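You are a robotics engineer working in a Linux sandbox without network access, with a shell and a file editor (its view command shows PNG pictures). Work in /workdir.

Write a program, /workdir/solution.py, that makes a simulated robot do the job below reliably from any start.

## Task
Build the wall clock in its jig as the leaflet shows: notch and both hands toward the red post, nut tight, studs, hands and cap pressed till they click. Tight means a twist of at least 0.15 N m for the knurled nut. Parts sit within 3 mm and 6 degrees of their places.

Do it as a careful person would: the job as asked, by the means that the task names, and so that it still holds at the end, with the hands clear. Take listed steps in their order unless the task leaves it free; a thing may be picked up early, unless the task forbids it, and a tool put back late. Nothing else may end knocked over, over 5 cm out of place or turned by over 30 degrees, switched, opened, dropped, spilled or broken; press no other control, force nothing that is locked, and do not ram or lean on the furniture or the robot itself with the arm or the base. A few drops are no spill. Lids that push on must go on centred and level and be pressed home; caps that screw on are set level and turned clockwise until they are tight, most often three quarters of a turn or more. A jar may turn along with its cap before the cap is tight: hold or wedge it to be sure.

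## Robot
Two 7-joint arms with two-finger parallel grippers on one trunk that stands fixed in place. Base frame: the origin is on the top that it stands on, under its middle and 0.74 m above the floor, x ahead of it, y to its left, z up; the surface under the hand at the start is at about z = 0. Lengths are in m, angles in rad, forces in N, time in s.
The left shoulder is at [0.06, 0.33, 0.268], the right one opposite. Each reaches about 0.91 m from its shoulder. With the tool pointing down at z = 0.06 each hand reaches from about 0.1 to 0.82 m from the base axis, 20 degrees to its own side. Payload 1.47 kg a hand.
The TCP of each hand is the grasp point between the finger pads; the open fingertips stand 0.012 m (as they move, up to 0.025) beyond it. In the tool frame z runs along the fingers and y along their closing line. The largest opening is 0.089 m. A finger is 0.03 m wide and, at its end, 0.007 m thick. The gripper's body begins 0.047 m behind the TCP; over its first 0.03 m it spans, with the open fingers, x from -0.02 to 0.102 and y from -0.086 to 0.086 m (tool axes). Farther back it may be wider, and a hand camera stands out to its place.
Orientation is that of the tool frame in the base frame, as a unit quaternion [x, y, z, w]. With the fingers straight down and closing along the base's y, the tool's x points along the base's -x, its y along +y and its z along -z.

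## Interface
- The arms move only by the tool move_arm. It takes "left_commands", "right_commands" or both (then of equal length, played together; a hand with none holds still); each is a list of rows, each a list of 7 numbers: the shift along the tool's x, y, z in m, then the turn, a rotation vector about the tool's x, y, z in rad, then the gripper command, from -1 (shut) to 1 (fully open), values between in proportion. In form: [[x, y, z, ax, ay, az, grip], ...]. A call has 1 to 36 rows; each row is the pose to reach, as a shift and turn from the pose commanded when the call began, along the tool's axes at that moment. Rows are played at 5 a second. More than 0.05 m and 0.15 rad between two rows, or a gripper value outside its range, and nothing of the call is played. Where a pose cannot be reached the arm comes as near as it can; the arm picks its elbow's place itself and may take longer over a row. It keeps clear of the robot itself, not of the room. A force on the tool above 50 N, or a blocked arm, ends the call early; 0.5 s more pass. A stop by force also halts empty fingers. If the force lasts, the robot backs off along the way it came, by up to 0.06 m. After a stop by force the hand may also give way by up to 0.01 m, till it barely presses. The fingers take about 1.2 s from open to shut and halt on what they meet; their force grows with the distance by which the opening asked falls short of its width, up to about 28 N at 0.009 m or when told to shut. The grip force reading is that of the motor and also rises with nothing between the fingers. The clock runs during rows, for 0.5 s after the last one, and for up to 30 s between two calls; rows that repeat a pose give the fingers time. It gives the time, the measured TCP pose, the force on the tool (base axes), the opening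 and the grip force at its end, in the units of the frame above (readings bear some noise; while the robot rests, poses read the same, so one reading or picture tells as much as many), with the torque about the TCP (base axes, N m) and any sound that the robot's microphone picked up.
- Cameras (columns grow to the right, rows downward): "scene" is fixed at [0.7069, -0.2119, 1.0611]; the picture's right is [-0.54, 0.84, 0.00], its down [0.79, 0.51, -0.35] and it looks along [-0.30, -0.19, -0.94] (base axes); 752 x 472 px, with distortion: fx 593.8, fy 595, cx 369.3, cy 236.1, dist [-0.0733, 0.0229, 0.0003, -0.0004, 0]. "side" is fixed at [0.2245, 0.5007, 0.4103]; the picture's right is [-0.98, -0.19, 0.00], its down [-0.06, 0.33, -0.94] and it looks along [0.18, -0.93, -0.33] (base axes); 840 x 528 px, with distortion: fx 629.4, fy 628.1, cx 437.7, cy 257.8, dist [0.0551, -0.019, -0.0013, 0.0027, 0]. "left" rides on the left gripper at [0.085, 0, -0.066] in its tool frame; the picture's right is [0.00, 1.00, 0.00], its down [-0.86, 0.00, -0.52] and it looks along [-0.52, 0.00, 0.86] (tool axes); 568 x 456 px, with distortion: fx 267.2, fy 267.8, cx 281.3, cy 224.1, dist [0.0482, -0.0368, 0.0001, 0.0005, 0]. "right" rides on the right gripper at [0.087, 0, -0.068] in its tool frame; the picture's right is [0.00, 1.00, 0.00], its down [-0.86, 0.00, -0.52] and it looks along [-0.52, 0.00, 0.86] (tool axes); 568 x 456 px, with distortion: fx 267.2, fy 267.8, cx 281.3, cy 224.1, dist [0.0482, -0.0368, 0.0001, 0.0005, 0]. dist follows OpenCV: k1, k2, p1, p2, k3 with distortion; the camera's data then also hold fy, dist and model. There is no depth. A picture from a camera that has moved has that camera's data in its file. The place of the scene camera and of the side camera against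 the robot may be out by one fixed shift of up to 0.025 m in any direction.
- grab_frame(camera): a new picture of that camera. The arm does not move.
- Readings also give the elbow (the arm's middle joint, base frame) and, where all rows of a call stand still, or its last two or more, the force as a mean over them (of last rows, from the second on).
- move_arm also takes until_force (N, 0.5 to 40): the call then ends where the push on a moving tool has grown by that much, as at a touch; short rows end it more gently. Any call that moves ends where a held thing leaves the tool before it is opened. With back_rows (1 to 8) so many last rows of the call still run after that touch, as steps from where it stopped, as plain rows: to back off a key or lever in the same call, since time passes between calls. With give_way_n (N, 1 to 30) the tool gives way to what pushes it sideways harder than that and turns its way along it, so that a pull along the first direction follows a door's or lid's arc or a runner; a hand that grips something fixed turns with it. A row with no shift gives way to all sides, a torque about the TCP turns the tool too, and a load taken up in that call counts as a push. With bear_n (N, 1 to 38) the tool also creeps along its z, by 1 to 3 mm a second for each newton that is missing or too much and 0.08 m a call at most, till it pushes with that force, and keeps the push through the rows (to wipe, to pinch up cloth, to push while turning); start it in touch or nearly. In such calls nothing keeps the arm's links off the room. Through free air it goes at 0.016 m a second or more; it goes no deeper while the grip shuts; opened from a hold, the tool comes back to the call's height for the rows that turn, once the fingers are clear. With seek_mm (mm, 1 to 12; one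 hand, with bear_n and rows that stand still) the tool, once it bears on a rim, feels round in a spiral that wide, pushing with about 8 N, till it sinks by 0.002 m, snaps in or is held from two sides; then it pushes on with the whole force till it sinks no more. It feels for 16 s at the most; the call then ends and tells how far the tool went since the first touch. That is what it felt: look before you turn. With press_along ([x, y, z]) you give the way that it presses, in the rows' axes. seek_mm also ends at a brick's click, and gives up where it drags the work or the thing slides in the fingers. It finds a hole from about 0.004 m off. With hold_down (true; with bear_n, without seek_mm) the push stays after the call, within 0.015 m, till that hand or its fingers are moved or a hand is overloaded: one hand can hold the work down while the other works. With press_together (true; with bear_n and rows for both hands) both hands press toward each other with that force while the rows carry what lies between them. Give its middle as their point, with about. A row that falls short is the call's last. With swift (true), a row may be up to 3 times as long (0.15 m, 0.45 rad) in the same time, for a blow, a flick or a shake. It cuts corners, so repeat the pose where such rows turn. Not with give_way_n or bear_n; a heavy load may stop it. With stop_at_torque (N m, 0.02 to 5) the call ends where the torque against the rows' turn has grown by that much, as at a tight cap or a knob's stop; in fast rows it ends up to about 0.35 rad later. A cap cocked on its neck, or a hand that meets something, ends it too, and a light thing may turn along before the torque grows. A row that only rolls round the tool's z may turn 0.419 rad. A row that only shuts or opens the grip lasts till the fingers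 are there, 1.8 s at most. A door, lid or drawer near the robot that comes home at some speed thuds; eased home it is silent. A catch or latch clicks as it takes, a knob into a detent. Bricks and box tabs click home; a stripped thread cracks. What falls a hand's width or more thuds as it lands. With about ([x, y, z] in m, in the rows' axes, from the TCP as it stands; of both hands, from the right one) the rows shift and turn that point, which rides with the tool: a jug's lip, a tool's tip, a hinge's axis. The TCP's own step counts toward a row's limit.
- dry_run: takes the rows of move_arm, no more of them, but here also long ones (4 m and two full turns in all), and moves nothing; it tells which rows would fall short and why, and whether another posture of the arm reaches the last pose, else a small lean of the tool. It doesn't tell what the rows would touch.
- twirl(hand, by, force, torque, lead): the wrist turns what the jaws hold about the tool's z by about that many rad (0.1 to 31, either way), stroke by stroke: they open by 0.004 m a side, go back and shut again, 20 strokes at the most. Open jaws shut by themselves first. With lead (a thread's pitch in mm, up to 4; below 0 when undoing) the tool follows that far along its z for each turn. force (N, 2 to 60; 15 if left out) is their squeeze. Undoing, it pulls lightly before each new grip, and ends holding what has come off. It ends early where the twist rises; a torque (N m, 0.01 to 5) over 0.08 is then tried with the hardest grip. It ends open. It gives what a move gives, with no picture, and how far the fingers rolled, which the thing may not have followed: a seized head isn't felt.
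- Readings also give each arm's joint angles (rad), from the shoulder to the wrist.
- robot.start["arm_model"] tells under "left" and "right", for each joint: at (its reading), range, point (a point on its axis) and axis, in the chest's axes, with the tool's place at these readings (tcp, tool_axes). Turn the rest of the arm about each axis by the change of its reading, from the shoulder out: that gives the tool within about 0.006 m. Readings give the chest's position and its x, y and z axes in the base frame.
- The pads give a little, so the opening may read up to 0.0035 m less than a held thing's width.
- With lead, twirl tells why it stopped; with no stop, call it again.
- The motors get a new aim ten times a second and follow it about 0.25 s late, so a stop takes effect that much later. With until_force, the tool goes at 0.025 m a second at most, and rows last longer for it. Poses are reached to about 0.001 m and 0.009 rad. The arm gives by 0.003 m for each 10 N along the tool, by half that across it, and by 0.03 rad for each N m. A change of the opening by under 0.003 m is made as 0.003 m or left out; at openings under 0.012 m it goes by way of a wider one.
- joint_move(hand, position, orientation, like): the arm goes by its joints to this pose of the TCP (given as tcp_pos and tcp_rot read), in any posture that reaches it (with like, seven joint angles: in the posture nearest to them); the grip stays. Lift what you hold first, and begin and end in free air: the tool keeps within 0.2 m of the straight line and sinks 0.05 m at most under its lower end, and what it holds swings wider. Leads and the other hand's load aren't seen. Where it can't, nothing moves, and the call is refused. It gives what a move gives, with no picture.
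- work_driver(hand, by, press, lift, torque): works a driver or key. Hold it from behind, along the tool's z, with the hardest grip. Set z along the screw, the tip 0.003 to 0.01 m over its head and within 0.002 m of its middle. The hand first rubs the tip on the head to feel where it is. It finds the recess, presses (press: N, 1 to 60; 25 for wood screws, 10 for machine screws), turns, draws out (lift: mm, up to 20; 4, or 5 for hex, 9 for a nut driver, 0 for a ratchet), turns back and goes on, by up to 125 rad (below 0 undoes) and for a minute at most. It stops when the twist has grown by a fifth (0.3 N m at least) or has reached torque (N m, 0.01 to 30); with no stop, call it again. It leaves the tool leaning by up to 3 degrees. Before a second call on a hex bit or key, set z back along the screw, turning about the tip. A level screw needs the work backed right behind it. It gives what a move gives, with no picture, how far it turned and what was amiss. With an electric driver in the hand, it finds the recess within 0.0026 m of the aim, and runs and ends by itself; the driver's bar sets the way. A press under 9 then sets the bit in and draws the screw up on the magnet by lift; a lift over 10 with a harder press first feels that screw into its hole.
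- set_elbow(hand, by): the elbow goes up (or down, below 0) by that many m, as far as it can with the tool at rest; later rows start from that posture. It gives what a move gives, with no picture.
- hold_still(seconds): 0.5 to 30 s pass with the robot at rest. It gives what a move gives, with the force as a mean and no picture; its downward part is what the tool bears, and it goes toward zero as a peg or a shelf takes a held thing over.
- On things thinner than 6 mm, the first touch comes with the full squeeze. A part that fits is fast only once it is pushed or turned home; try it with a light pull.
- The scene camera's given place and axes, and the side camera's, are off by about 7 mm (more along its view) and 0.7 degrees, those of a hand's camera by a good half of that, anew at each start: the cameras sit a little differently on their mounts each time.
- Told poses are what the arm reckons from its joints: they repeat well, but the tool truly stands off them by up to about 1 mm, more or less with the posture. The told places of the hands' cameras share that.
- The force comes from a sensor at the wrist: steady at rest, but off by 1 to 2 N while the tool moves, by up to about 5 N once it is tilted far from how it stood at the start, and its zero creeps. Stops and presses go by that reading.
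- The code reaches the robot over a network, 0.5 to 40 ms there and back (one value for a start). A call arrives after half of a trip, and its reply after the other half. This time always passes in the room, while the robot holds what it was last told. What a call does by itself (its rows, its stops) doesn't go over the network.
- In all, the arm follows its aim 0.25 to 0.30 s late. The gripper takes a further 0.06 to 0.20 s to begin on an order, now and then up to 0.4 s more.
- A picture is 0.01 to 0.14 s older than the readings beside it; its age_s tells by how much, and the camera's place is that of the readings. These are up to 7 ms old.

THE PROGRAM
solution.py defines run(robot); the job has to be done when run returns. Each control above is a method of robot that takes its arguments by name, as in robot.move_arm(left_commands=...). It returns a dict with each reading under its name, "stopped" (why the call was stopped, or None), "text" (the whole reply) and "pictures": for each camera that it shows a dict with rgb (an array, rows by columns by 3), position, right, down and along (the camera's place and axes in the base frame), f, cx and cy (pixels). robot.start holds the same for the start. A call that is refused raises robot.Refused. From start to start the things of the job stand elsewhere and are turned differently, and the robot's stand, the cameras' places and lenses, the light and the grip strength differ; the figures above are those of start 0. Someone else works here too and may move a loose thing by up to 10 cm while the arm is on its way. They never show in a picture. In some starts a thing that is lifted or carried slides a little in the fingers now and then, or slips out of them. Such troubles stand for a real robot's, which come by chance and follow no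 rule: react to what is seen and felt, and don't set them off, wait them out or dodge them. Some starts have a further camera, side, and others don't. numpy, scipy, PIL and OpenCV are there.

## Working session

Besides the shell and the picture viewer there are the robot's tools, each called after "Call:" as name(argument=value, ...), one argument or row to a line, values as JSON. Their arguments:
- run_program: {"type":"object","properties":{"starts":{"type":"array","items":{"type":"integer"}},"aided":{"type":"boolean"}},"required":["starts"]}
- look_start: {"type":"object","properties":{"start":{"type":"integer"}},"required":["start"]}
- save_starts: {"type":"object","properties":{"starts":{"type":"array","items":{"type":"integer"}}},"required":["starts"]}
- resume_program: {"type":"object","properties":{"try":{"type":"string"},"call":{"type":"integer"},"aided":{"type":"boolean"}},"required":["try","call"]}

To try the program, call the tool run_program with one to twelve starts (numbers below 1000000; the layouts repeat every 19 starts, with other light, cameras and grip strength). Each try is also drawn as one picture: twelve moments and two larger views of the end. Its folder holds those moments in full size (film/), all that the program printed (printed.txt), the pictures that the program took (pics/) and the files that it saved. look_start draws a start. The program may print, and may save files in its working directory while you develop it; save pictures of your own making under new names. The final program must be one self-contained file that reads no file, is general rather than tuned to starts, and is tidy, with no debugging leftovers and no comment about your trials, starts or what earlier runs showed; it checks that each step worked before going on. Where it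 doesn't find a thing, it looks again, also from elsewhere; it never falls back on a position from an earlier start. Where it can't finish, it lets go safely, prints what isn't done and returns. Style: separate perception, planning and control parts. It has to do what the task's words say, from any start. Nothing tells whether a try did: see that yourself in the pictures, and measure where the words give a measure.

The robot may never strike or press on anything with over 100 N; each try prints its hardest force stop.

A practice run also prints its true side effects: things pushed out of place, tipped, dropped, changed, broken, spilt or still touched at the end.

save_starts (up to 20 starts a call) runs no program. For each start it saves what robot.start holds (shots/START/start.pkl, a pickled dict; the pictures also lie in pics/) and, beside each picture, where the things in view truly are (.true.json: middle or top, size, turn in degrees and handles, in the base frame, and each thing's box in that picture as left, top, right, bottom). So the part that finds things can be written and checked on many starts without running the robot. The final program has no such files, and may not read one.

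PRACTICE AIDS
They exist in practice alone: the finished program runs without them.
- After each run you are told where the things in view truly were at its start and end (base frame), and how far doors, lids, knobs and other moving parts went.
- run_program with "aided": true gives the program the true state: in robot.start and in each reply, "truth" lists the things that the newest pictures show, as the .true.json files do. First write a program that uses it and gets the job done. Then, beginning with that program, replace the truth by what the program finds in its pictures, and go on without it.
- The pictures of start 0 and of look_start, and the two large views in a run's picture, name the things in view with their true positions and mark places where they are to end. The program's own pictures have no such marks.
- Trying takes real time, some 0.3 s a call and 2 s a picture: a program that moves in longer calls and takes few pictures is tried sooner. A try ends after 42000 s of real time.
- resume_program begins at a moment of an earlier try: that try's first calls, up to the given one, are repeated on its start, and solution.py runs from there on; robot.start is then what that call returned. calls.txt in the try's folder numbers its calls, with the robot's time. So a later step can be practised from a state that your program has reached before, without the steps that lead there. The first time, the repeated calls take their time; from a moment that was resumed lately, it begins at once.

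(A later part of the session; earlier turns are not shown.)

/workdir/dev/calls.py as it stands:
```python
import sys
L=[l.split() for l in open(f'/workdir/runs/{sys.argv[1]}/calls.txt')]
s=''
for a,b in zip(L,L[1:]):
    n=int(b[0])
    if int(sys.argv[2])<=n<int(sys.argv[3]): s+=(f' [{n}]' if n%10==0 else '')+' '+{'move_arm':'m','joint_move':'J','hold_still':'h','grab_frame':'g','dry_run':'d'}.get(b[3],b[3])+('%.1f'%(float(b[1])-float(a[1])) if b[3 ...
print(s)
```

```bash
cd /workdir; cat src/47_scout.py
```

```text
class Scout:
    """Takes the hand camera where it is needed to find and measure things, and enters them on the bench's map."""

    def __init__(self, rig):
        self.rig, self.bench = rig, rig.bench
        self.missing = [STUD_BODY] * 4 + [NUT_BODY, CAP_BODY]  # loose parts that have yet to be found
        self.scene_mount, self.scene_quality = None, 0.45
        self.scene_error = None  # x, y and yaw by which the fixed camera sees the held face off its place

    def calibrate(self):
        """Measures the jig and, with it, how the hand camera sits on its mount. Gives the views that it took."""
        rig, bench, views = self.rig, self.bench, []
        overview = rig.look_at(place(bench.jig, (0.02, 0, 0.11)), 0.24, elevations=(1.4, 1.2))
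        if overview is not None:
            turns = np.radians(np.arange(-15, 16, 1.5))
            bench.jig = search([overview], JIG_MARKS, (-0.07, -0.07), (0.07, 0.07), turns, bench.jig, 0.003)[0][1]
        first = yaw_of(rig.arm.pose)
        for quarter in range(4):
            azimuths = first + quarter * np.pi / 2 + np.array([0.0, -0.3, 0.3])
            aside = (0.045 - 0.03 * quarter) * heading(azimuths[0] + np.pi / 2)
            target = place(bench.jig, (0.012, 0.012, 0.068)) + aside
            views.append(rig.look_at(target, 0.19, azimuths, (1.3, 1.05) if quarter % 2 else (0.95, 1.2)))
        views = [view for view in views if view is not None]
        if len(views) >= 3:
            guess = best_turn(views, jig_outline(), bench.jig, np.radians(np.arange(-21, 22, 3)), 27, jig_solids)
            if self.adopt_calibration(*calibrate(views, guess)):
                return views
        raise Trouble("the jig could not be measured")

    def adopt_calibration(self, mount, jig, support):
        log('calib', mm(mount[:3, 3]), np.degrees(turn_of(mount)), mm(jig[:3, 3]), np.degrees(yaw_of(jig)), support)  #DBG
        if support > 0.7:
            self.rig.mount, self.bench.jig, self.bench.shaft = mount, jig, jig
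        return support > 0.7

    def survey(self, views=(), low=Bench.AREA_LOW, high=Bench.AREA_HIGH, sweep=0):
        """Adds views from above until the open spots of a part of the work area have been seen twice.

        Each later sweep looks from other sides and from lower down."""
        bench, rig, views = self.bench, self.rig, list(views)
        solids = rig.screens() + ([leaflet_solid(bench.jig @ flat_pose(0.25, 0))] if bench.leaflet is None else [])
        spots = bench.surface(0.025, low, high, sweep == 2).reshape(-1, 3) + 0.012 * Z
        spots = spots[distance_to(solids, spots) > 0.005]
        targets = [np.linspace(start + 0.13, end - 0.13, int((end - start) / 0.18) + 1) for start, end in zip(low, high)]
        poses = [viewpoint(place(bench.jig, target), 0.3 - 0.04 * min(sweep, 1), azimuth + 0.4 * sweep, (1.4, 1.05, 0.8)[sweep % 3])
                 for azimuth in np.arange(6) * np.pi / 3 for target in lattice(*targets, 0.0)]
        poses = [pose for pose, cost in zip(poses, rig.rate([[pose] for pose in poses], 0.015)[0]) if cost < 1.8]

        def covered(view):
            return view.sees(spots, solids, 0.004) & (np.linalg.norm(spots - view.eye, axis=1) < 0.42)

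        example = views[0] if views else rig.view()
        covers = [covered(example.moved_to(pose)) for pose in poses]
        seen = sum(covered(view) * 1 for view in views) + np.zeros(len(spots))
        for _ in range(10):
            gains = np.array([np.mean(cover * np.select([seen == 0, seen == 1], [1.0, 0.4])) for cover in covers])
            if gains.max(initial=0) < 0.02:
                break
            picks = np.argsort(-gains)[:8]
            index = rig.go([[poses[pick]] for pick in picks], 0.015, -4 * gains[picks] / gains.max(), roam=len(views) < 2)
            if index is not None:
                views.append(rig.view())
                seen += covers[picks[index]]
                log('survey', gains[picks[index]], np.mean(seen == 0), np.mean(seen == 1))  #DBG
            for pick in sorted(picks if index is None else picks[[index]], reverse=True):
                del poses[pick], covers[pick]
        return views

    def take_stock(self, views):
        """Finds the leaflet, the parts board, the face and the loose parts."""
        bench = self.bench
        for sweep in range(3):
            views = self.survey(views if sweep == 0 else (), sweep=sweep)
            if sweep == 0 and not self.adopt_calibration(*calibrate(views, bench.jig, (4, 0))):
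                views = [view.remounted(self.rig.mount) for view in views]
            if bench.leaflet is None:
                leaflet, support = find_leaflet(views, bench.jig, jig_solids(bench.jig))
                log('leaflet', mm(place(inverse(bench.jig), leaflet[:3, 3])), support)  #DBG
                bench.leaflet = leaflet if support > 0.3 else None
            if bench.board is None:
                self.enter_board(views)
            if bench.face is None:
                self.enter_face(views)
            if bench.board is not None and bench.face is not None:
                self.enter_items(views, bench.surface(0.002))
                if not self.missing or sweep > 0:
                    return
        raise Trouble("the parts board or the clock face was not found")

    def enter_board(self, views, low=Bench.AREA_LOW, high=Bench.AREA_HIGH):
        bench = self.bench
        board, support = find_board(views, bench.jig, low, high, jig_solids(bench.jig), bench.waiting or BOARD_PARTS, bench.board)
        log('board', mm(place(inverse(bench.jig), board[:3, 3])), np.degrees(yaw_of(inverse(bench.jig) @ board)), support)  #DBG
        if support > 0.45:
            bench.place_board(board)

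    def enter_face(self, views):
        bench = self.bench
        face, support = find_face(views, bench.jig, Bench.AREA_LOW, Bench.AREA_HIGH, jig_solids(bench.jig))
        log('face', mm(place(inverse(bench.jig), face[:3, 3])), np.degrees(yaw_of(inverse(bench.jig) @ face)), support)  #DBG
        if support > 0.55:
            bench.face = face
            bench.stand = face[:2, 3] if bench.stand is None else bench.stand

    def enter_items(self, views, grid):
        items = find_items(views, grid, self.rig.screens(), self.missing, self.bench.loose)
        for item in items:
            self.bench.loose.append(item)
            self.missing.remove(item.body)
        log('missing', [body.name for body in self.missing])  #DBG
        return items

    def enter_part(self, views, grid, part, by_outline):
        """Looks closely where the views may show a flat part, and enters it if it is there."""
        bench = self.bench
        solids = self.rig.screens(bench.board) + [item.ball for item in bench.loose]
        for guess in match_part(views, grid, solids, part, by_outline)[:3]:
            middle = place(guess, part.middle)
            views = self.rig.look_twice(middle, 0.17, (1.25, 1.05))
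            corner = place(inverse(bench.jig), middle)[:2] - 0.06
            patch = bench.surface(0.0015 if by_outline else 0.001, corner, corner + 0.12, middle[2] < POST_TOP)
            closer = match_part(views, patch, solids, part, by_outline)
            if len(views) < 2 or not closer:
                continue
            pose, support = locate_part(views, closer[0], self.rig.screens(), part)
            if any(bench.face_hides(pose[:3, 3], view) for view in views):
                views += self.rig.look_twice(pose[:3, 3] * (1, 1, 0) + middle[2] * Z, 0.17, (1.05, 0.85))
                pose, support = locate_part(views, closer[0], self.rig.screens(), part)
            log('stray', part.name, mm(place(inverse(bench.jig), pose[:3, 3])), pose[:3, 2], support, mm(bench.gap_under(part, pose)))  #DBG
            _tell(self.rig, part, pose)  #DBG
            if support > 0.6 and abs(bench.gap_under(part, pose)) < 0.004:
                bench.waiting[part] = bench.resting(part, pose)
                return

    def look_for(self, thing, near=None):
        """Searches for a loose or a flat part, first round the point where it was last seen and then everywhere."""
        areas = [(Bench.AREA_LOW, Bench.AREA_HIGH, sweep) for sweep in range(3)] + [(*strip, 0) for strip in Bench.OUTSKIRTS]
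        if near is not None:
            middle = place(inverse(self.bench.jig), near)[:2]
            areas = [(middle - 0.135, middle + 0.135, sweep) for sweep in range(3)] + areas
        count = self.missing.count(thing)
        for low, high, sweep in areas:
            views, grid = self.survey((), low, high, sweep), self.bench.surface(0.002, low, high, sweep == 2)
            if isinstance(thing, Body):
                for item in self.enter_items(views, grid):
                    self.confirm(item)
            else:
                self.enter_part(views, grid, thing, by_outline=sweep != 1 and thing not in (HOUR, MINUTE))
            if self.missing.count(thing) < count or thing in self.bench.waiting:
                return
        raise Trouble(f"a {thing.name} was not found")

    def track(self, part):
        """Finds a flat part that is not where it was: the whole board may have been moved, or the part alone."""
        bench = self.bench
        last, middle = bench.waiting[part][:3, 3], place(inverse(bench.jig), bench.board[:3, 3])[:2]
        self.enter_board(self.survey((), middle - 0.19, middle + 0.19), middle - 0.12, middle + 0.12)
        if np.linalg.norm(bench.waiting[part][:3, 3] - last) < 0.003:
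            del bench.waiting[part]
            self.look_for(part, last)

    def confirm(self, item):
        """Measures a loose part from close by and tells whether it is there; if not, it counts as missing."""
        views = self.rig.look_twice(item.centre, 0.15, (1.1, 1.35, 0.8))
        if not views:
            return True
        level, solids = self.bench.level_under(item), self.rig.screens() + self.bench.neighbours(item)
        pose, mismatch = locate_body(views, item.body, item.centre, level, solids, item.pose)
        if item.body is CAP_BODY and abs(pose[2, 2]) < 0.7:  # its hole shows only from the end
            azimuths = np.arctan2(pose[1, 2], pose[0, 2]) + np.add.outer((0, np.pi), (0, -0.3, 0.3)).ravel()
            views += filter(None, [self.rig.look_at(item.centre, 0.15, azimuths, (0.8,))])
            pose, mismatch = locate_cap(views, item.centre, level, solids)
        log('inspect', item.body.name, len(views), mm(place(pose, item.body.middle) - item.centre), pose[:3, 2], mismatch)  #DBG
        _tell(self.rig, item.body, pose)  #DBG
        if mismatch < MISMATCH_LIMIT:
            item.pose = pose
        else:
            self.bench.loose.remove(item)
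            self.missing.append(item.body)
        return mismatch < MISMATCH_LIMIT

    def measure_face(self):
        """Measures the face on its stand from close by; if it is not where it was, searches for it."""
        bench = self.bench
        for sweep in range(3):
            views = self.rig.look_twice(bench.face[:3, 3] + 0.006 * Z, 0.21, (1.3, 1.1))
            solids = self.rig.screens(bench.face)
            disc, _ = best_fit(views, disc_outline(), [bench.face], (0.01, 0.01, 0.001, 1e-6, 1e-6, 1e-6), solids)
            face, support = fit_face(views, turn_to_notch(views, disc, solids), solids)
            log('face', mm(place(inverse(bench.jig), face[:3, 3])), np.degrees(turn_of(inverse(bench.jig) @ face)), support)  #DBG
            _tell(self.rig, 'face', face)  #DBG
            if support > 0.6:
                bench.face = flat_pose(*face[:2, 3], yaw_of(face), face[2, 3])
                return
            self.enter_face(self.survey(sweep=sweep))
        raise Trouble("the clock face was not found on its stand")

    def measure_dial(self, views):
        """Measures the face in the jig and tells the share of its edges that was found."""
        bench = self.bench
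        guess = shifted(bench.face_seat, FACE_THICKNESS * Z) if bench.dial is None else bench.dial
        load = [Ball(self.rig.load_pose[:3, 3], 0.013)] if self.rig.load else []
        solids = bench.fittings + jig_solids(bench.jig)[3:5] + load
        dial, support = fit_face(views, guess, solids, (0.002, 0.002, 0.002, 0.005, 0.005, 0.01), 4)
        log('dial', mm(place(inverse(bench.jig), dial[:3, 3])), np.degrees(turn_of(inverse(bench.jig) @ dial)), support)  #DBG
        return dial, support

    def sees_face_seated(self):
        """Measures the face in the jig from two sides, enters it, and tells whether it lies on its seat."""
        bench, seated = self.bench, shifted(self.bench.face_seat, FACE_THICKNESS * Z)
        dial, support = self.measure_dial(self.rig.look_twice(bench.jig[:3, 3] + 0.11 * Z, 0.18, (1.3, 1.1)))
        _tell(self.rig, 'face', dial)  #DBG
        if support < 0.5:
            raise Trouble("the face was not found in the jig")
        error = inverse(seated) @ dial
        fits = np.linalg.norm(error[:3, 3]) < 0.0035 and np.linalg.norm(turn_of(error)) < 0.05
        bench.dial = flat_pose(*dial[:2, 3], yaw_of(dial), seated[2, 3]) if fits else dial
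        return fits

    def sight_shaft(self, stack):
        """Measures the shaft, on which the parts stand as high as `stack`, and gives the views that it took."""
        bench = self.bench
        views = self.rig.look_twice(bench.shaft[:3, 3] + (SHAFT_TIP + 0.003) * Z, 0.135, (1.0, 1.2, 0.85))
        if stack < SHAFT_TIP - 0.008:
            shaft, support = locate_shaft(views, bench.shaft, stack, [])
            log('shaft', mm(place(inverse(bench.jig), shaft[:3, 3])), support, len(views))  #DBG
            if support > 0.5 and len(views) == 2 and np.linalg.norm((shaft - bench.jig)[:2, 3]) < 0.003:
                bench.shaft = flat_pose(*shaft[:2, 3], yaw_of(bench.jig))
        return views

    def measure_seated(self, part):
        """How a part on the shaft lies relative to its seat, and the share of its edges that was found."""
        views, seat = self.sight_shaft(part.seat + part.height + 0.001), self.bench.seat(part)
        pose, support = locate_seated(views, seat, jig_solids(self.bench.shaft)[3:4], part)
        log('seated', part.name, mm(place(inverse(seat), pose[:3, 3])), np.degrees(turn_of(inverse(seat) @ pose)), support)  #DBG
        _tell(self.rig, part, seat)  #DBG
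        return inverse(seat) @ pose, support

    def align_scene_camera(self):
        """Corrects the fixed camera's place by the jig, if it now sees the jig better than before."""
        view, jig = View(self.rig.arm.picture("scene")), self.bench.jig
        _snap(self.rig, 'scene')  #DBG
        solids = jig_solids(jig) + self.rig.arm_solids()
        seen, support = fit_outline([view], jig_outline(), jig, solids, (0.02, 0.02, 0.015, 1e-6, 1e-6, 0.015), 24)
        quality = support * np.mean(view.sees(place(jig, ring(0.06, POST_TOP)), self.rig.arm_solids()))
        log('scene', mm((seen - jig)[:3, 3]), np.degrees(yaw_of(inverse(jig) @ seen)), support, quality)  #DBG
        if quality > self.scene_quality:
            self.scene_mount, self.scene_quality = inverse(view.told) @ jig @ inverse(seen) @ view.told, quality

    def sight_held_face(self):
        """Corrects the face's pose in the fingers if the fixed camera shows that it has slid.

        Up to 1.3 mm of what the first look shows is put down to the camera itself."""
        rig = self.rig
        if self.scene_mount is None:
            return
        rig.arm.wait(0.5)
        view, expected = View(rig.arm.picture("scene"), self.scene_mount), rig.load_pose @ make_pose(FACE_THICKNESS * Z)
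        _snap(self.rig, 'heldface')  #DBG
        droop = np.array((0.0015, 0.01, 0.01)) * (1.001 - unit(view.eye - expected[:3, 3])[2] ** 2)  # shows only from aside
        face, support = fit_face([view], expected, rig.arm_solids(), (0.002, 0.002, *droop, 0.05), 6)
        slide = np.append(place(inverse(expected), face[:3, 3])[:2], yaw_of(inverse(expected) @ face))
        log('held face', mm(slide[:2]), np.degrees(slide[2]), support, 'at', mm(place(inverse(self.bench.jig), face[:3, 3])))  #DBG
        _tell(self.rig, 'face', expected)  #DBG
        if support < 0.6:
            return
        if self.scene_error is None:
            self.scene_error = slide / max(np.linalg.norm(slide * (1, 1, FACE_RADIUS)) / 0.0013, 1)
        if np.linalg.norm((slide - self.scene_error) * (1, 1, FACE_RADIUS)) > 0.0006 + droop[0]:
            rig.load.held = rig.load.held @ flat_pose(*(slide - self.scene_error))

    def sight_held_hand(self):
        """Corrects the turn of a clock hand in the fingers, if its blade shows clearly."""
        rig, view = self.rig, self.rig.view()
        turn, cover = locate_blade(view, rig.load_pose, rig.load.thing)
        log('in hand', rig.load.thing.name, [0, 0, float(np.degrees(turn))], cover)  #DBG
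        _tell(rig, rig.load.thing, rig.load_pose)  #DBG
        if cover >= BLADE_COVER:
            rig.load.held = rig.load.held @ flat_pose(0, 0, turn)

    def sees_stud(self, index):
        """Whether a stud stands in this hole; where one view leaves doubt, it looks again from another side."""
        head, pose = Body("head", STUD_BODY.pieces[:1]), shifted(self.bench.hole(index), 0.001 * Z)
        azimuths, seen = ALL_ROUND, False
        for _ in range(3):
            view = self.rig.look_at(place(pose, head.middle), 0.14, azimuths, (1.1, 1.3))
            if view is None:
                break
            patch = Patch(view, head, place(pose, head.middle), [])
            if patch.usable:
                fitted, mismatch = fit_body([patch], head, pose, (0.0003, 0.0003, 0.0005, 0.02, 0.02))
                log('stud', index, mm((fitted - pose)[:3, 3]), mismatch)  #DBG
                _tell(self.rig, STUD_BODY, pose)  #DBG
                if mismatch < 0.15 and patch.yellowness > 0.55 and np.linalg.norm((fitted - pose)[:3, 3]) < 0.0035:
                    return True
                seen = True
            azimuths = other_sides(view, pose[:3, 3])
        return not seen
```

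```bash
cd /workdir; cat src/24_search.py | sed -n 1,200p
```

```text
# ----------------------------------------------------------------------------------------------------------------------
# Searching the bench by colour
# ----------------------------------------------------------------------------------------------------------------------

BLADE_COVER = 0.35  # the least at which a clock hand counts as seen


def colour_cues(view):
    """Maps from 0 to 1 that tell how a pixel differs from the wood of the bench, whatever the light's colour."""
    tone = np.log(cv2.GaussianBlur(view.image, (0, 0), 0.6) + 4)
    area = view.open_area(0.004) * (view.image.min(-1) < 250)
    rows, columns = np.mgrid[4:len(tone):6, 4:tone.shape[1]:6].reshape(2, -1)
    ground = view.on_level(np.c_[columns, rows], 0.0)
    colours = tone[rows, columns][(area[rows, columns] > 0) & (np.linalg.norm(ground - (0.35, 0, 0), axis=1) < 0.8)]
    colours = colours if len(colours) > 50 else tone[rows, columns]
    colours = colours[colours[:, 1] >= np.percentile(colours[:, 1], 35)]
    warmth = colours[:, 0] - colours[:, 2]
    steps = np.arange(0, 1.5, 0.01)
    votes = np.exp(-0.5 * ((warmth - steps[:, None]) / 0.035) ** 2).sum(1)
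    commonest = steps[np.argmax(votes * np.exp(3 * np.minimum(steps - np.median(warmth), 0.15)))]
    nearest = np.argsort(np.abs(warmth - commonest))[:len(warmth) // 5 + 1]
    red, green, blue = np.moveaxis(tone - np.median(colours[nearest], 0), -1, 0)
    cues = {"grey": (blue - red - 0.05) / 0.22, "wood": np.minimum(1 - (blue - red - 0.05) / 0.22, 2 + green / 0.7),
            "dark": -(green + 0.2) / 0.8, "pale": np.minimum((blue - red - 0.03) / 0.1, 1.5 + green / 0.6),
            "red": (red - green - 0.15) / 0.4, "teal": (green - red - 0.2) / 0.4}
    return {name: (np.clip(cue, 0, 1) * area).astype(np.float32) for name, cue in {**cues, "seen": 1}.items()}


def ring(radius, z, count=16):
    return [(*(radius * heading(angle))[:2], z) for angle in np.arange(count) * 2 * np.pi / count]


def lattice(xs, ys, z):
    return [(x, y, z) for x in xs for y in ys]


def on_slot(part, xs):
    return [(*place(flat_pose(*part.slot), (x, 0, 0))[:2], RIDGE_TOP + 0.002) for x in xs]


# What shows where on a thing: cue, points in the thing's frame, and how far off the cue may be.
JIG_MARKS = [("grey", lattice((-0.06, -0.02, 0.02, 0.06, 0.1), (-0.06, 0.06), 0.01) + lattice((-0.06, 0.1), (-0.025, 0.025), 0.01), 0),
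             ("wood", lattice((-0.05, 0.02, 0.09), (-0.09, 0.09), 0.01)
              + lattice((-0.09, 0.135), (-0.05, 0.05), 0.01), 0),
             ("grey", lattice((-0.03, 0, 0.03), (-0.03, 0, 0.03), 0.06), 0),
             ("red", [(*RED_POST, z) for z in (0.03, 0.05, 0.07)], 0.006)]
FACE_MARKS = [("grey", ring(0.09, 0.046), 0), ("dark", ring(0.09, 0.046), 0), ("wood", ring(0.115, 0.046), 0),
              ("red", ring(0.058, 0.046), 0.008), ("pale", ring(0.04, 0.046), 0.008)]
BOARD_MARKS = [("wood", lattice((-0.04, 0.02), (-0.09, -0.03, 0.03, 0.09), BOARD_TOP), 0)]
SLOT_MARKS = {part: (cue, on_slot(part, xs), 0.004) for part, cue, xs in (
    (HANGER, "grey", (0.012, 0.022, 0.032)), (RUBBER, "dark", (-0.007, 0.007)),
    (HOUR, "teal", (0, 0.015, 0.035)), (MINUTE, "red", (0, 0.02, 0.04, 0.055)))}
LEAFLET_MARKS = [("pale", lattice((0.012 * LEAFLET_SLOPE,), np.linspace(-0.2, 0.2, 9), 0.012), 0.004),
                 *[("pale", lattice((z * LEAFLET_SLOPE,), np.linspace(-0.2, 0.2, 7), z), 0.008) for z in (0.08, 0.16)],
                 ("wood", lattice((-0.015,), np.linspace(-0.2, 0.2, 9), 0.0), 0),
                 ("wood", lattice((0.02 * LEAFLET_SLOPE,), (-0.23, 0.23), 0.02), 0)]


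def search(views, marks, low, high, yaws, frame=np.eye(4), cell=0.005, count=3):
    """The flat poses in a rectangle of the frame at which a thing's marks show: (score, pose), best first."""
    pad = int(max(np.hypot(x, y) for _, points, _ in marks for x, y, _ in points) / cell) + 2
    xs, ys = (np.arange(start - pad * cell, end + pad * cell, cell) for start, end in zip(low, high))
    grid = place(frame, np.stack(np.meshgrid(xs, ys, [0.0], indexing="ij"), -1)[:, :, 0])
    layers = {}
    for name, points, slack in marks:
        for z in {point[2] for point in points}:
            cue, seen = (sum(view.on_grid(key, grid + z * Z, cell) for view in views) for key in (name, "seen"))
            size = 2 * round(slack / cell) + 1
            layers[name, z, slack] = cv2.dilate(cue / np.maximum(seen, 1), np.ones((size, size), np.uint8))
    best = np.zeros((2, len(xs) - 2 * pad, len(ys) - 2 * pad))
    for yaw in yaws:
        score = 1.0
        for name, points, slack in marks:
            steps = np.round(place(flat_pose(0, 0, yaw), points)[:, :2] / cell).astype(int) + pad
            score = score * (0.1 + sum(layers[name, point[2], slack][i:i + best.shape[1], j:j + best.shape[2]]
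                                       for point, (i, j) in zip(points, steps)) / len(points))
        better = score > best[0]
        best[0][better], best[1][better] = score[better], yaw
    found = []
    for _ in range(count):
        i, j = np.unravel_index(np.argmax(best[0]), best[0].shape)
        found.append((best[0, i, j] / 1.1 ** len(marks), frame @ flat_pose(xs[i + pad], ys[j + pad], best[1, i, j])))
        best[0, max(i - 8, 0):i + 9, max(j - 8, 0):j + 9] = 0
    return found


def best_fit(views, outline, guesses, spreads, solids=()):
    """The guess that, once fitted, is borne out best, and the share of its edges that was found."""
    fits = [fit_outline(views, outline, guess, solids, spreads, reach=12, reaches=(6, 4, 2.5)) for guess in guesses]
    pose = max(fits, key=lambda fit: fit[1])[0]
    return fit_outline(views, outline, pose, solids, spreads)


def find_leaflet(views, jig, solids):
    guesses = search(views, LEAFLET_MARKS, (0.1, -0.3), (0.4, 0.3), np.radians(np.arange(-30, 31, 2)), jig, count=4)
    foot = Outline(0.006).line((0, -LEAFLET_HALF_WIDTH, 0.003), (0, LEAFLET_HALF_WIDTH, 0.003))
    pose, support = best_fit(views, foot, [pose for _, pose in guesses], (0.02, 1e-6, 1e-6, 1e-6, 1e-6, 0.1), solids)

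    def edge_step(trial):
        """How much paler it is just inside the side edges than just outside."""
        points = place(trial, lattice((0,), (-1, 1), 0))[:, None] - trial[:3, 3]
        rise = place(trial, [(z * LEAFLET_SLOPE, 0, z) for z in np.arange(0.01, 0.08, 0.005)])
        inside, outside = (rise + points * (LEAFLET_HALF_WIDTH + offset) for offset in (-0.003, 0.005))
        return sum(np.sum((sample(view.cues["pale"], view.project(inside)) - sample(view.cues["pale"], view.project(outside)))
                          * (sample(view.cues["seen"], view.project(outside)) > 0.9)) for view in views)

    return max((pose @ flat_pose(0, y) for y in np.arange(-0.15, 0.15, 0.003)), key=edge_step), support


def find_board(views, jig, low, high, solids, parts, before=None):
    """The pose of the board on which these parts lie, and the share of its edges that was found."""
    marks = BOARD_MARKS + [SLOT_MARKS[part] for part in parts if part in SLOT_MARKS]
    turns = np.radians(np.arange(0, 360, 3))
    if before is not None:
        turns = yaw_of(inverse(jig) @ before) + np.radians(np.arange(-45, 46, 2))
    guesses = [pose for _, pose in search(views, marks, low, high, turns, jig, count=2)]
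    if before is not None:  # the few parts that are left tell less about it
        guesses += [before] + [shifted(pose, offset) for pose in guesses for offset in ring(0.007, 0, 4)]
    return best_fit(views, board_outline(), guesses, (0.01, 0.01, 1e-6, 1e-6, 1e-6, 0.1), solids)


def find_face(views, jig, low, high, solids):
    guesses = [shifted(pose, (STAND_TOP + FACE_THICKNESS) * Z) for _, pose in search(views, FACE_MARKS, low, high, [0.0], jig)]
    disc, _ = best_fit(views, disc_outline(), guesses, (0.01, 0.01, 0.001, 1e-6, 1e-6, 1e-6), solids)
    return fit_face(views, turn_to_notch(views, disc, solids), solids)


def turn_to_notch(views, face, solids):
    """The pose of a face turned so that its x points to the notch."""
    turns = np.radians(np.arange(0, 360, 0.5))
    rim = np.stack([np.cos(turns), np.sin(turns), 0 * turns], 1)
    marks = np.zeros((2, len(turns)))
    for view in views:
        spots = [place(face, radius * rim) for radius in (0.0975, 0.08 - 0.0044, 0.08 + 0.0044, 0.08)]
        seen = np.all(view.sees(spots, solids), 0)
        edge, inner, outer, hole = np.log(sample(view.image, view.project(spots))[..., 0] + 20)
        notch = ndimage.uniform_filter1d(edge, 7, mode="wrap")
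        notch -= np.maximum(np.roll(notch, 12), np.roll(notch, -12))
        ringed = ndimage.uniform_filter1d(np.minimum(inner, outer) - hole, 5, mode="wrap")
        marks += seen * np.roll(seen, 12) * np.roll(seen, -12) * np.maximum([notch, ringed], 0)
    score = marks[0] + sum(np.roll(marks[1], quarter * len(turns) // 4) for quarter in range(4))
    return face @ flat_pose(0, 0, turns[np.argmax(score)])


def fit_face(views, guess, solids, spreads=(0.003, 0.003, 0.001, 0.003, 0.003, 0.03), reach=0):
    return fit_outline(views, face_outline(), guess, solids, spreads, reach)


def brass_cue(colours, seen, cell):
    """How much yellower a small spot is than its surroundings."""
    cue = cv2.GaussianBlur(yellowness(colours), (0, 0), 0.7)
    window = np.ones((round(0.034 / cell) | 1,) * 2, np.uint8)
    ground = cv2.dilate(np.where(seen, cv2.erode(np.where(seen, cue, 9), window), -9), window)
    return cv2.GaussianBlur(np.minimum(cue - np.maximum(ground, 0.3), 0.45) * seen, (0, 0), 0.003 / cell)


def cap_cue(colours, seen, cell):
    """How much whiter a disc of the cap's size is than anything round it."""
    cue = np.log(colours[..., 2] + 10)
    radius = np.hypot(*np.mgrid[-6:7, -6:7]) * cell
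    inside = cv2.erode(cue, (radius < 0.0035).astype(np.uint8))
    around = cv2.dilate(np.where(seen, cv2.blur(cue, (3, 3)), 0), (np.abs(radius - 0.011) < 0.0012).astype(np.uint8))
    return cv2.dilate(np.clip(inside - around, -0.05, 0.3), np.ones((2, 2), np.uint8))


def hand_cue(part, colours):
    """How much colours are like that of a clock hand."""
    redness = np.log((colours[..., 0] + 10) / (colours[..., 1] + 10))
    return np.clip(-redness / 0.4 - 0.3 if part is HOUR else redness / 0.35 - 1.7, 0, 1)


def part_cue(part, colours, seen, cell):
    """How much a spot stands out from the surface round it in the way that a flat part does."""
    filled = np.where(seen[..., None], colours, np.median(colours[seen], 0) if seen.any() else 0)
    ground = cv2.medianBlur(filled.astype(np.uint8), round(0.05 / cell) | 1)
    red, green, blue = np.moveaxis(np.log((colours + 10) / (ground + 10.0)), -1, 0)
    odd = np.max([np.hypot(red - green, blue - green) / 0.25 - 0.3, green / 0.3 - 0.6, -green / 0.5 - 1.6], 0)
    redness = np.log((colours[..., 0] + 10) / (colours[..., 1] + 10))
    own = {HANGER: (0.45 - np.abs(redness)) / 0.15, RUBBER: -green / 0.5 - 0.5,
           BRASS: (yellowness(colours) - 0.3) / 0.15}.get(part, hand_cue(part, colours))
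    return np.clip(np.minimum(odd, own), 0, 1)


def outline_cue(part, turns, colours, seen, cell):
    """For each turn of a flat part, how well the edges round a spot run along its outline, give or take two cells."""
    down, across = np.gradient(np.log(colours + 25), axis=(0, 1))
    grain = ((down + 1j * across) ** 2).sum(-1)  # squared, so that it is the same whichever side is the brighter one
    grain *= ndimage.binary_erosion(seen) / (np.abs(grain) + 0.004)
    points, directions = part_outline(part).seen_from(Z)
    points, normals = (points - part.middle) @ (1, 1j, 0) / cell, directions @ (1j, -1, 0)
    reach, scores = int(np.abs(points).max()) + 1, []
    for turn in np.exp(1j * turns):
        kernel, cells = np.zeros((2 * reach + 1,) * 2, complex), np.round(points * turn) + reach * (1 + 1j)
        np.add.at(kernel, (cells.real.astype(int), cells.imag.astype(int)), (normals * turn) ** 2 / len(points))
        score = cv2.filter2D(grain.real, -1, kernel.real.copy()) + cv2.filter2D(grain.imag, -1, kernel.imag.copy())
        scores.append(cv2.GaussianBlur(cv2.dilate(score, np.ones((5, 5), np.uint8)), (0, 0), 1))
    return np.array(scores)


def cue_map(views, grid, cue, solids):
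```

```bash
cd /workdir; cat dev/frompng.py; ls runs | tail -22; python3 dev/calls.py 087_start336 215 275
```

```text
from off import *
import json, cv2
def loader(devrun, pngrun):
    ex=next(d for d in (pickle.load(open(f,'rb')) for f in sorted(glob.glob(devrun+'/0*.pkl'))[::-1]) if d['tool'] is not None)
    cam=inverse(ex['tool'])@View(ex['pic']).told
    def load(n,w=0.03):
        f=[f for f in glob.glob(pngrun+'/pics/%03d_*.png'%n) if 'scene' not in f][0]
        pic=json.load(open(f[:-4]+'.json')); pic['rgb']=cv2.imread(f)[:,:,::-1]
        return View(pic,ex['mount'],View(pic).told@inverse(cam),w)
    return load
084_start264
084_start299
084_start308
085_start311
085_start312
086_start313
086_start314
086_start315
086_start316
086_start319
086_start320
086_start321
086_start322
086_start323
086_start324
087_start326
087_start328
087_start329
087_start336
087_start337
087_start344
087_start346
 J1.7 J0.9 h g J2.8 [220] J0.9 h g m2.9 J1.3 J0.9 d h g m2.1 [230] h g m1.2 m1.5 m1.0 m1.0 m1.3 J1.8 h g [240] J2.1 J0.9 h g h g J3.6 h g J5.9 [250] h g J6.6 h g J3.1 h g J2.4 J0.9 [260] h g h g J1.1 J3.4 h g J2.1 h [270] g J1.8 h g J2.7
```

```bash
cd /workdir; sed -n 200,380p src/24_search.py
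```

```text
def cue_map(views, grid, cue, solids):
    """A cue at the points of a square grid, averaged over the views that see them."""
    cell = np.linalg.norm((grid[1, 0] - grid[0, 0])[:2])
    coarse = grid[1::3, 1::3]
    total, count = np.zeros((2, *grid.shape[:2]))
    for view in views:
        seen = view.sees(coarse, solids, 0.004, 0.002) & (np.linalg.norm(coarse - view.eye, axis=-1) < 0.5)
        seen = cv2.resize(seen.astype("f"), grid.shape[1::-1]) > 0.99
        weight = seen / np.linalg.norm(grid - view.eye, axis=-1) ** 2
        total = total + weight * cue(sample(view.image, view.project(grid)), seen, cell)
        count += weight
    return total / (count + 2)


def peaks(strength, least):
    """The places of the peaks of a map, the highest first."""
    places = np.argwhere((strength == ndimage.maximum_filter(strength, 11)) & (strength > least))
    return sorted(map(tuple, places), key=lambda index: -strength[index])


def match_part(views, grid, solids, part, by_outline):
    """The poses on the surface of a grid at which a flat part stands out by colour or by outline, the best first."""
    oddness = cue_map(views, grid + 0.003 * Z, partial(part_cue, part), solids)
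    down, across = (grid[1, 0] - grid[0, 0]) * (1, 1, 0), (grid[0, 1] - grid[0, 0]) * (1, 1, 0)
    steps = np.arange(-int(0.06 / np.linalg.norm(down)), int(0.06 / np.linalg.norm(down)) + 1)
    offsets = steps[:, None, None] * down + steps[:, None] * across
    yaws, scores = np.radians(np.arange(0, 360 if part.blade else 6, 6)), []
    for yaw in yaws:
        x, y, _ = np.moveaxis(place(flat_pose(*part.middle[:2], -yaw), offsets), -1, 0)
        inside = (part.margin(x, y) < 0) & (np.hypot(x, y) > part.hole)
        around = np.abs(part.margin(x, y) - 0.005) < 0.002
        scores.append(cv2.filter2D(oddness, -1, inside / inside.sum() - around / around.sum(), borderType=cv2.BORDER_CONSTANT))
    if by_outline:
        cue = partial(outline_cue, part, yaws - np.arctan2(down[1], down[0]))
        scores = 0.4 * np.array(scores) + cue_map(views, grid + 0.003 * Z, cue, solids) - 0.2
    best, turns = np.max(scores, 0), np.argmax(scores, 0)
    least = 0.12 if part in (HOUR, MINUTE) else 0.2
    _LOG['odd'] = (oddness, best); log('match', np.round([best[index] for index in peaks(best, 0.1)[:5]], 2))  #DBG
    return [flat_pose(*grid[index][:2], yaws[turns[index]], grid[index][2]) @ flat_pose(-part.middle[0], 0) for index in peaks(best, least)]


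def hull_distance(corners, pixels):
    """How far pixels lie outside the convex hull of these corners."""
    hull = cv2.convexHull(corners.astype(np.float32))[:, 0]
    normals = unit((np.roll(hull, -1, 0) - hull)[:, ::-1] * (1, -1))
    return (pixels @ normals.T - (hull * normals).sum(1)).max(1)


class Blotch:
    """The pixels that a view shows in the colour of a flat part, and those round them where nothing could hide it."""

    def __init__(self, view, part, guess, solids):
        middle, everywhere = place(guess, part.middle), np.ones(view.image.shape[:2], bool)
        spine = view.project(place(guess, np.outer((-1, 3), part.middle))).astype(int).tolist()
        nearby = cv2.line(np.zeros(everywhere.shape), *spine, 1, 70)
        mask = ndimage.binary_fill_holes(nearby * part_cue(part, view.image, everywhere, 0.001) > (0.15 if part is HOUR else 0.35))
        band = ndimage.binary_dilation(mask, iterations=14)
        pixels, inside = np.argwhere(band)[::4, ::-1], mask[band][::4]
        known = inside | view.sees(view.on_level(pixels, middle[2] + 0.003), solids, growth=0.002) if band.any() else inside
        self.view, self.pixels, self.sides = view, pixels[known], 2 * inside[known] - 1
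        self.corners = part.corners
        self.pieces = [slice(0, 24), slice(24, 32), slice(28, 40)][:3 if part.blade else 1]  # hub, tail and blade

    def errors(self, pose):
        """How far each pixel lies on the wrong side of the part's silhouette, or too close to its edge."""
        corners = self.view.project(place(pose, self.corners))
        outside = np.min([hull_distance(corners[piece], self.pixels) for piece in self.pieces], 0)
        return np.maximum(self.sides * outside + 0.5, 0)


def locate_by_colour(views, guess, solids, part):
    """The pose of a flat part, whichever way it lies, and the share by which its patches of colour differ from it."""
    blotches = [Blotch(view, part, guess, solids) for view in views]
    areas = [(blotch.sides > 0).sum() for blotch in blotches]
    if sorted(areas)[-2] < 20:
        return guess, 1.0

    def errors(pose):
        return np.concatenate([blotch.errors(pose) for blotch in blotches])

    def fit(start):
        def pose_for(trial):
            return start @ turned(make_pose(0.001 * trial[:3]), part.middle, trial[3:] * (0.15, 0.05, 0.05))

        found = optimize.least_squares(lambda trial: errors(pose_for(trial - 100)), np.full(6, 100.0), loss="soft_l1", diff_step=0.002, max_nfev=14)
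        return pose_for(found.x - 100)

    turns = np.array([0, np.pi] if part.blade else [0, np.pi / 2])
    starts = [guess @ turned(turned(np.eye(4), part.middle, roll * X), part.middle, turn * Z) for turn in turns
              for roll in np.arange(6) * np.pi / 3]
    pose = min(map(fit, starts), key=lambda pose: errors(pose).sum())
    return pose, (errors(pose) > 1).sum() / sum(areas)


def locate_part(views, guess, solids, part):
    """The pose of a flat part that may lean, stand on its rim or lie overturned, and how well that is borne out."""
    spreads = (0.004, 0.004, 0.005, 0.05 if part in (HOUR, MINUTE) else 0.15, 0.15, 0.1 if part.blade else 1e-6)
    shape, mismatch = (guess, 1.0) if part in (HANGER, BRASS) else locate_by_colour(views, guess, solids, part)
    if part in (HOUR, MINUTE):
        guesses = [guess] + [shape] * (not on_its_rim(shape))
        guesses += [trial @ make_pose(part.height * Z, np.pi * X) for trial in guesses]
    else:
        leans = [turned(make_pose(0.004 * Z), part.middle, 0.35 * heading(yaw)) for yaw in np.arange(6) * np.pi / 3]
        guesses = [guess] + [guess @ lean for lean in leans]
    if part is HANGER:
        guesses += [trial @ flat_pose(2 * part.middle[0], 0, np.pi) for trial in guesses]
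    fits = [best_fit(views, part_outline(part, trial[2, 2] < 0), [trial], spreads, solids) for trial in guesses]
    in_sight = [np.mean([view.sees(place(pose, part.corners), solids) for view in views]) for pose, _ in fits]
    fits = [(pose, support * min(share / 0.65, 1)) for (pose, support), share in zip(fits, in_sight)]
    fits.append((shape, (0.9 if on_its_rim(shape) else 0.7) - mismatch))
    log('fits', np.round([fit[1] for fit in fits], 2))  #DBG
    return max(fits, key=lambda fit: fit[1])


def locate_seated(views, seat, solids, part):
    """The pose of a part on the shaft, where it may be turned or hang cocked, and the share of its edges found."""
    spreads = (0.001, 0.001, 0.002, 0.1 if part is HANGER else 1e-6, *((0.05, 0.08) if part.blade else (1e-6, 1e-6)))

    def best(turns, lifts):
        guesses = [seat @ flat_pose(0, 0, turn, lift) @ make_pose(turn=45 * lift * bool(part.blade) * Y) for turn in turns for lift in lifts]
        return max((fit_outline(views, part_outline(part), guess, solids, spreads, 4) for guess in guesses), key=lambda fit: fit[1])

    straight = best([0.0], (0.0, 0.002) if part in (HOUR, MINUTE) else [0.0])
    if straight[1] > (0.8 if part is HANGER else 0.55):
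        return straight
    other = best(np.arange(45) * np.pi / 22.5 if part.blade else [0.0], (0.0, 0.004, 0.008, 0.012))
    return other if other[1] > max(straight[1], 0.55) else straight


def locate_blade(view, guess, part):
    """How far a clock hand under the fingers is turned from the guess, and how well its colour then fills its blade."""
    xs, ys = np.meshgrid(np.arange(-0.016, 0.075, 0.001), np.linspace(-0.008, 0.008, 33))
    margins = part.margin(xs, ys)
    near = (margins < 0.002) & (np.hypot(xs, ys) > part.radius + 0.002)
    points, signs = np.c_[xs[near], ys[near], np.full(near.sum(), 0.0018)], -np.sign(margins[near])
    cue, poses = hand_cue(part, view.image), [guess @ flat_pose(0, 0, turn) for turn in np.radians(np.arange(360))]
    covers = [sample(cue, view.project(place(pose, points))) @ signs / np.sum(signs > 0) for pose in poses]
    spreads = (0.002, 0.0005, 0.001, 0.01, 0.03, 0.03)
    pose = fit_outline([view], part_outline(part), poses[np.argmax(covers)], (), spreads, 3, margin=0.0)[0]
    return yaw_of(inverse(guess) @ pose), max(covers)


def shows_rubber(view, pose):
    """Whether the rubber washer lies at this pose: its edges show there, and it is far darker than the rest."""
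    pose, support = fit_outline([view], part_outline(RUBBER), pose, (), (0.002, 0.001, 0.002, 0.03, 0.1, 1e-6), 4, margin=0.0)
    shade = np.median(sample(view.image, view.project(place(pose, ring(0.0075, RUBBER.height)))))
    log('rubber', support, shade / np.median(view.image))  #DBG
    return support > 0.3 and shade < 0.45 * np.median(view.image)


def find_items(views, grid, solids, wanted, known):
    """Those of the wanted bodies that the views show on the surface of the grid, apart from the known items.

    Clear finds are taken as they come, doubtful ones afterwards and the best of them first."""
    wanted, found, candidates = list(wanted), [], []

    def enter(item, mismatch, limit):
        others = solids + [other.ball for other in known + found]
        if mismatch < limit and item.body in wanted and distance_to(others, item.centre) > 0:
            log('found', item.body.name, mm(item.centre), item.axis, mismatch)  #DBG
            found.append(item)
            wanted.remove(item.body)

    for cue, height, bodies in ((brass_cue, 0.006, (STUD_BODY, NUT_BODY)), (cap_cue, CAP.height, (CAP_BODY,))):
        if set(bodies).isdisjoint(wanted):
            continue
        for index in peaks(cue_map(views, grid + height * Z, cue, solids), 0.06)[:18]:
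            spot = grid[index] + height * Z
            if set(bodies).isdisjoint(wanted) or distance_to([item.ball for item in known + found], spot) < 0.004:
                continue
            nearest = sorted((view for view in views if view.sees(spot[None], solids, 0.006, 0.002)[0]),
                             key=lambda view: np.linalg.norm(view.eye - spot))[:3]
            fits = [(*locate_body(nearest, body, spot, spot[2] - height, solids), body) for body in bodies]
            pose, mismatch, body = min(fits, key=lambda fit: fit[1])
            candidates.append((Item(body, pose), mismatch))
            enter(*candidates[-1], MISMATCH_LIMIT / 2)
    for item, mismatch in sorted(candidates, key=lambda candidate: candidate[1]):
        enter(item, mismatch, MISMATCH_LIMIT)
    return found
```

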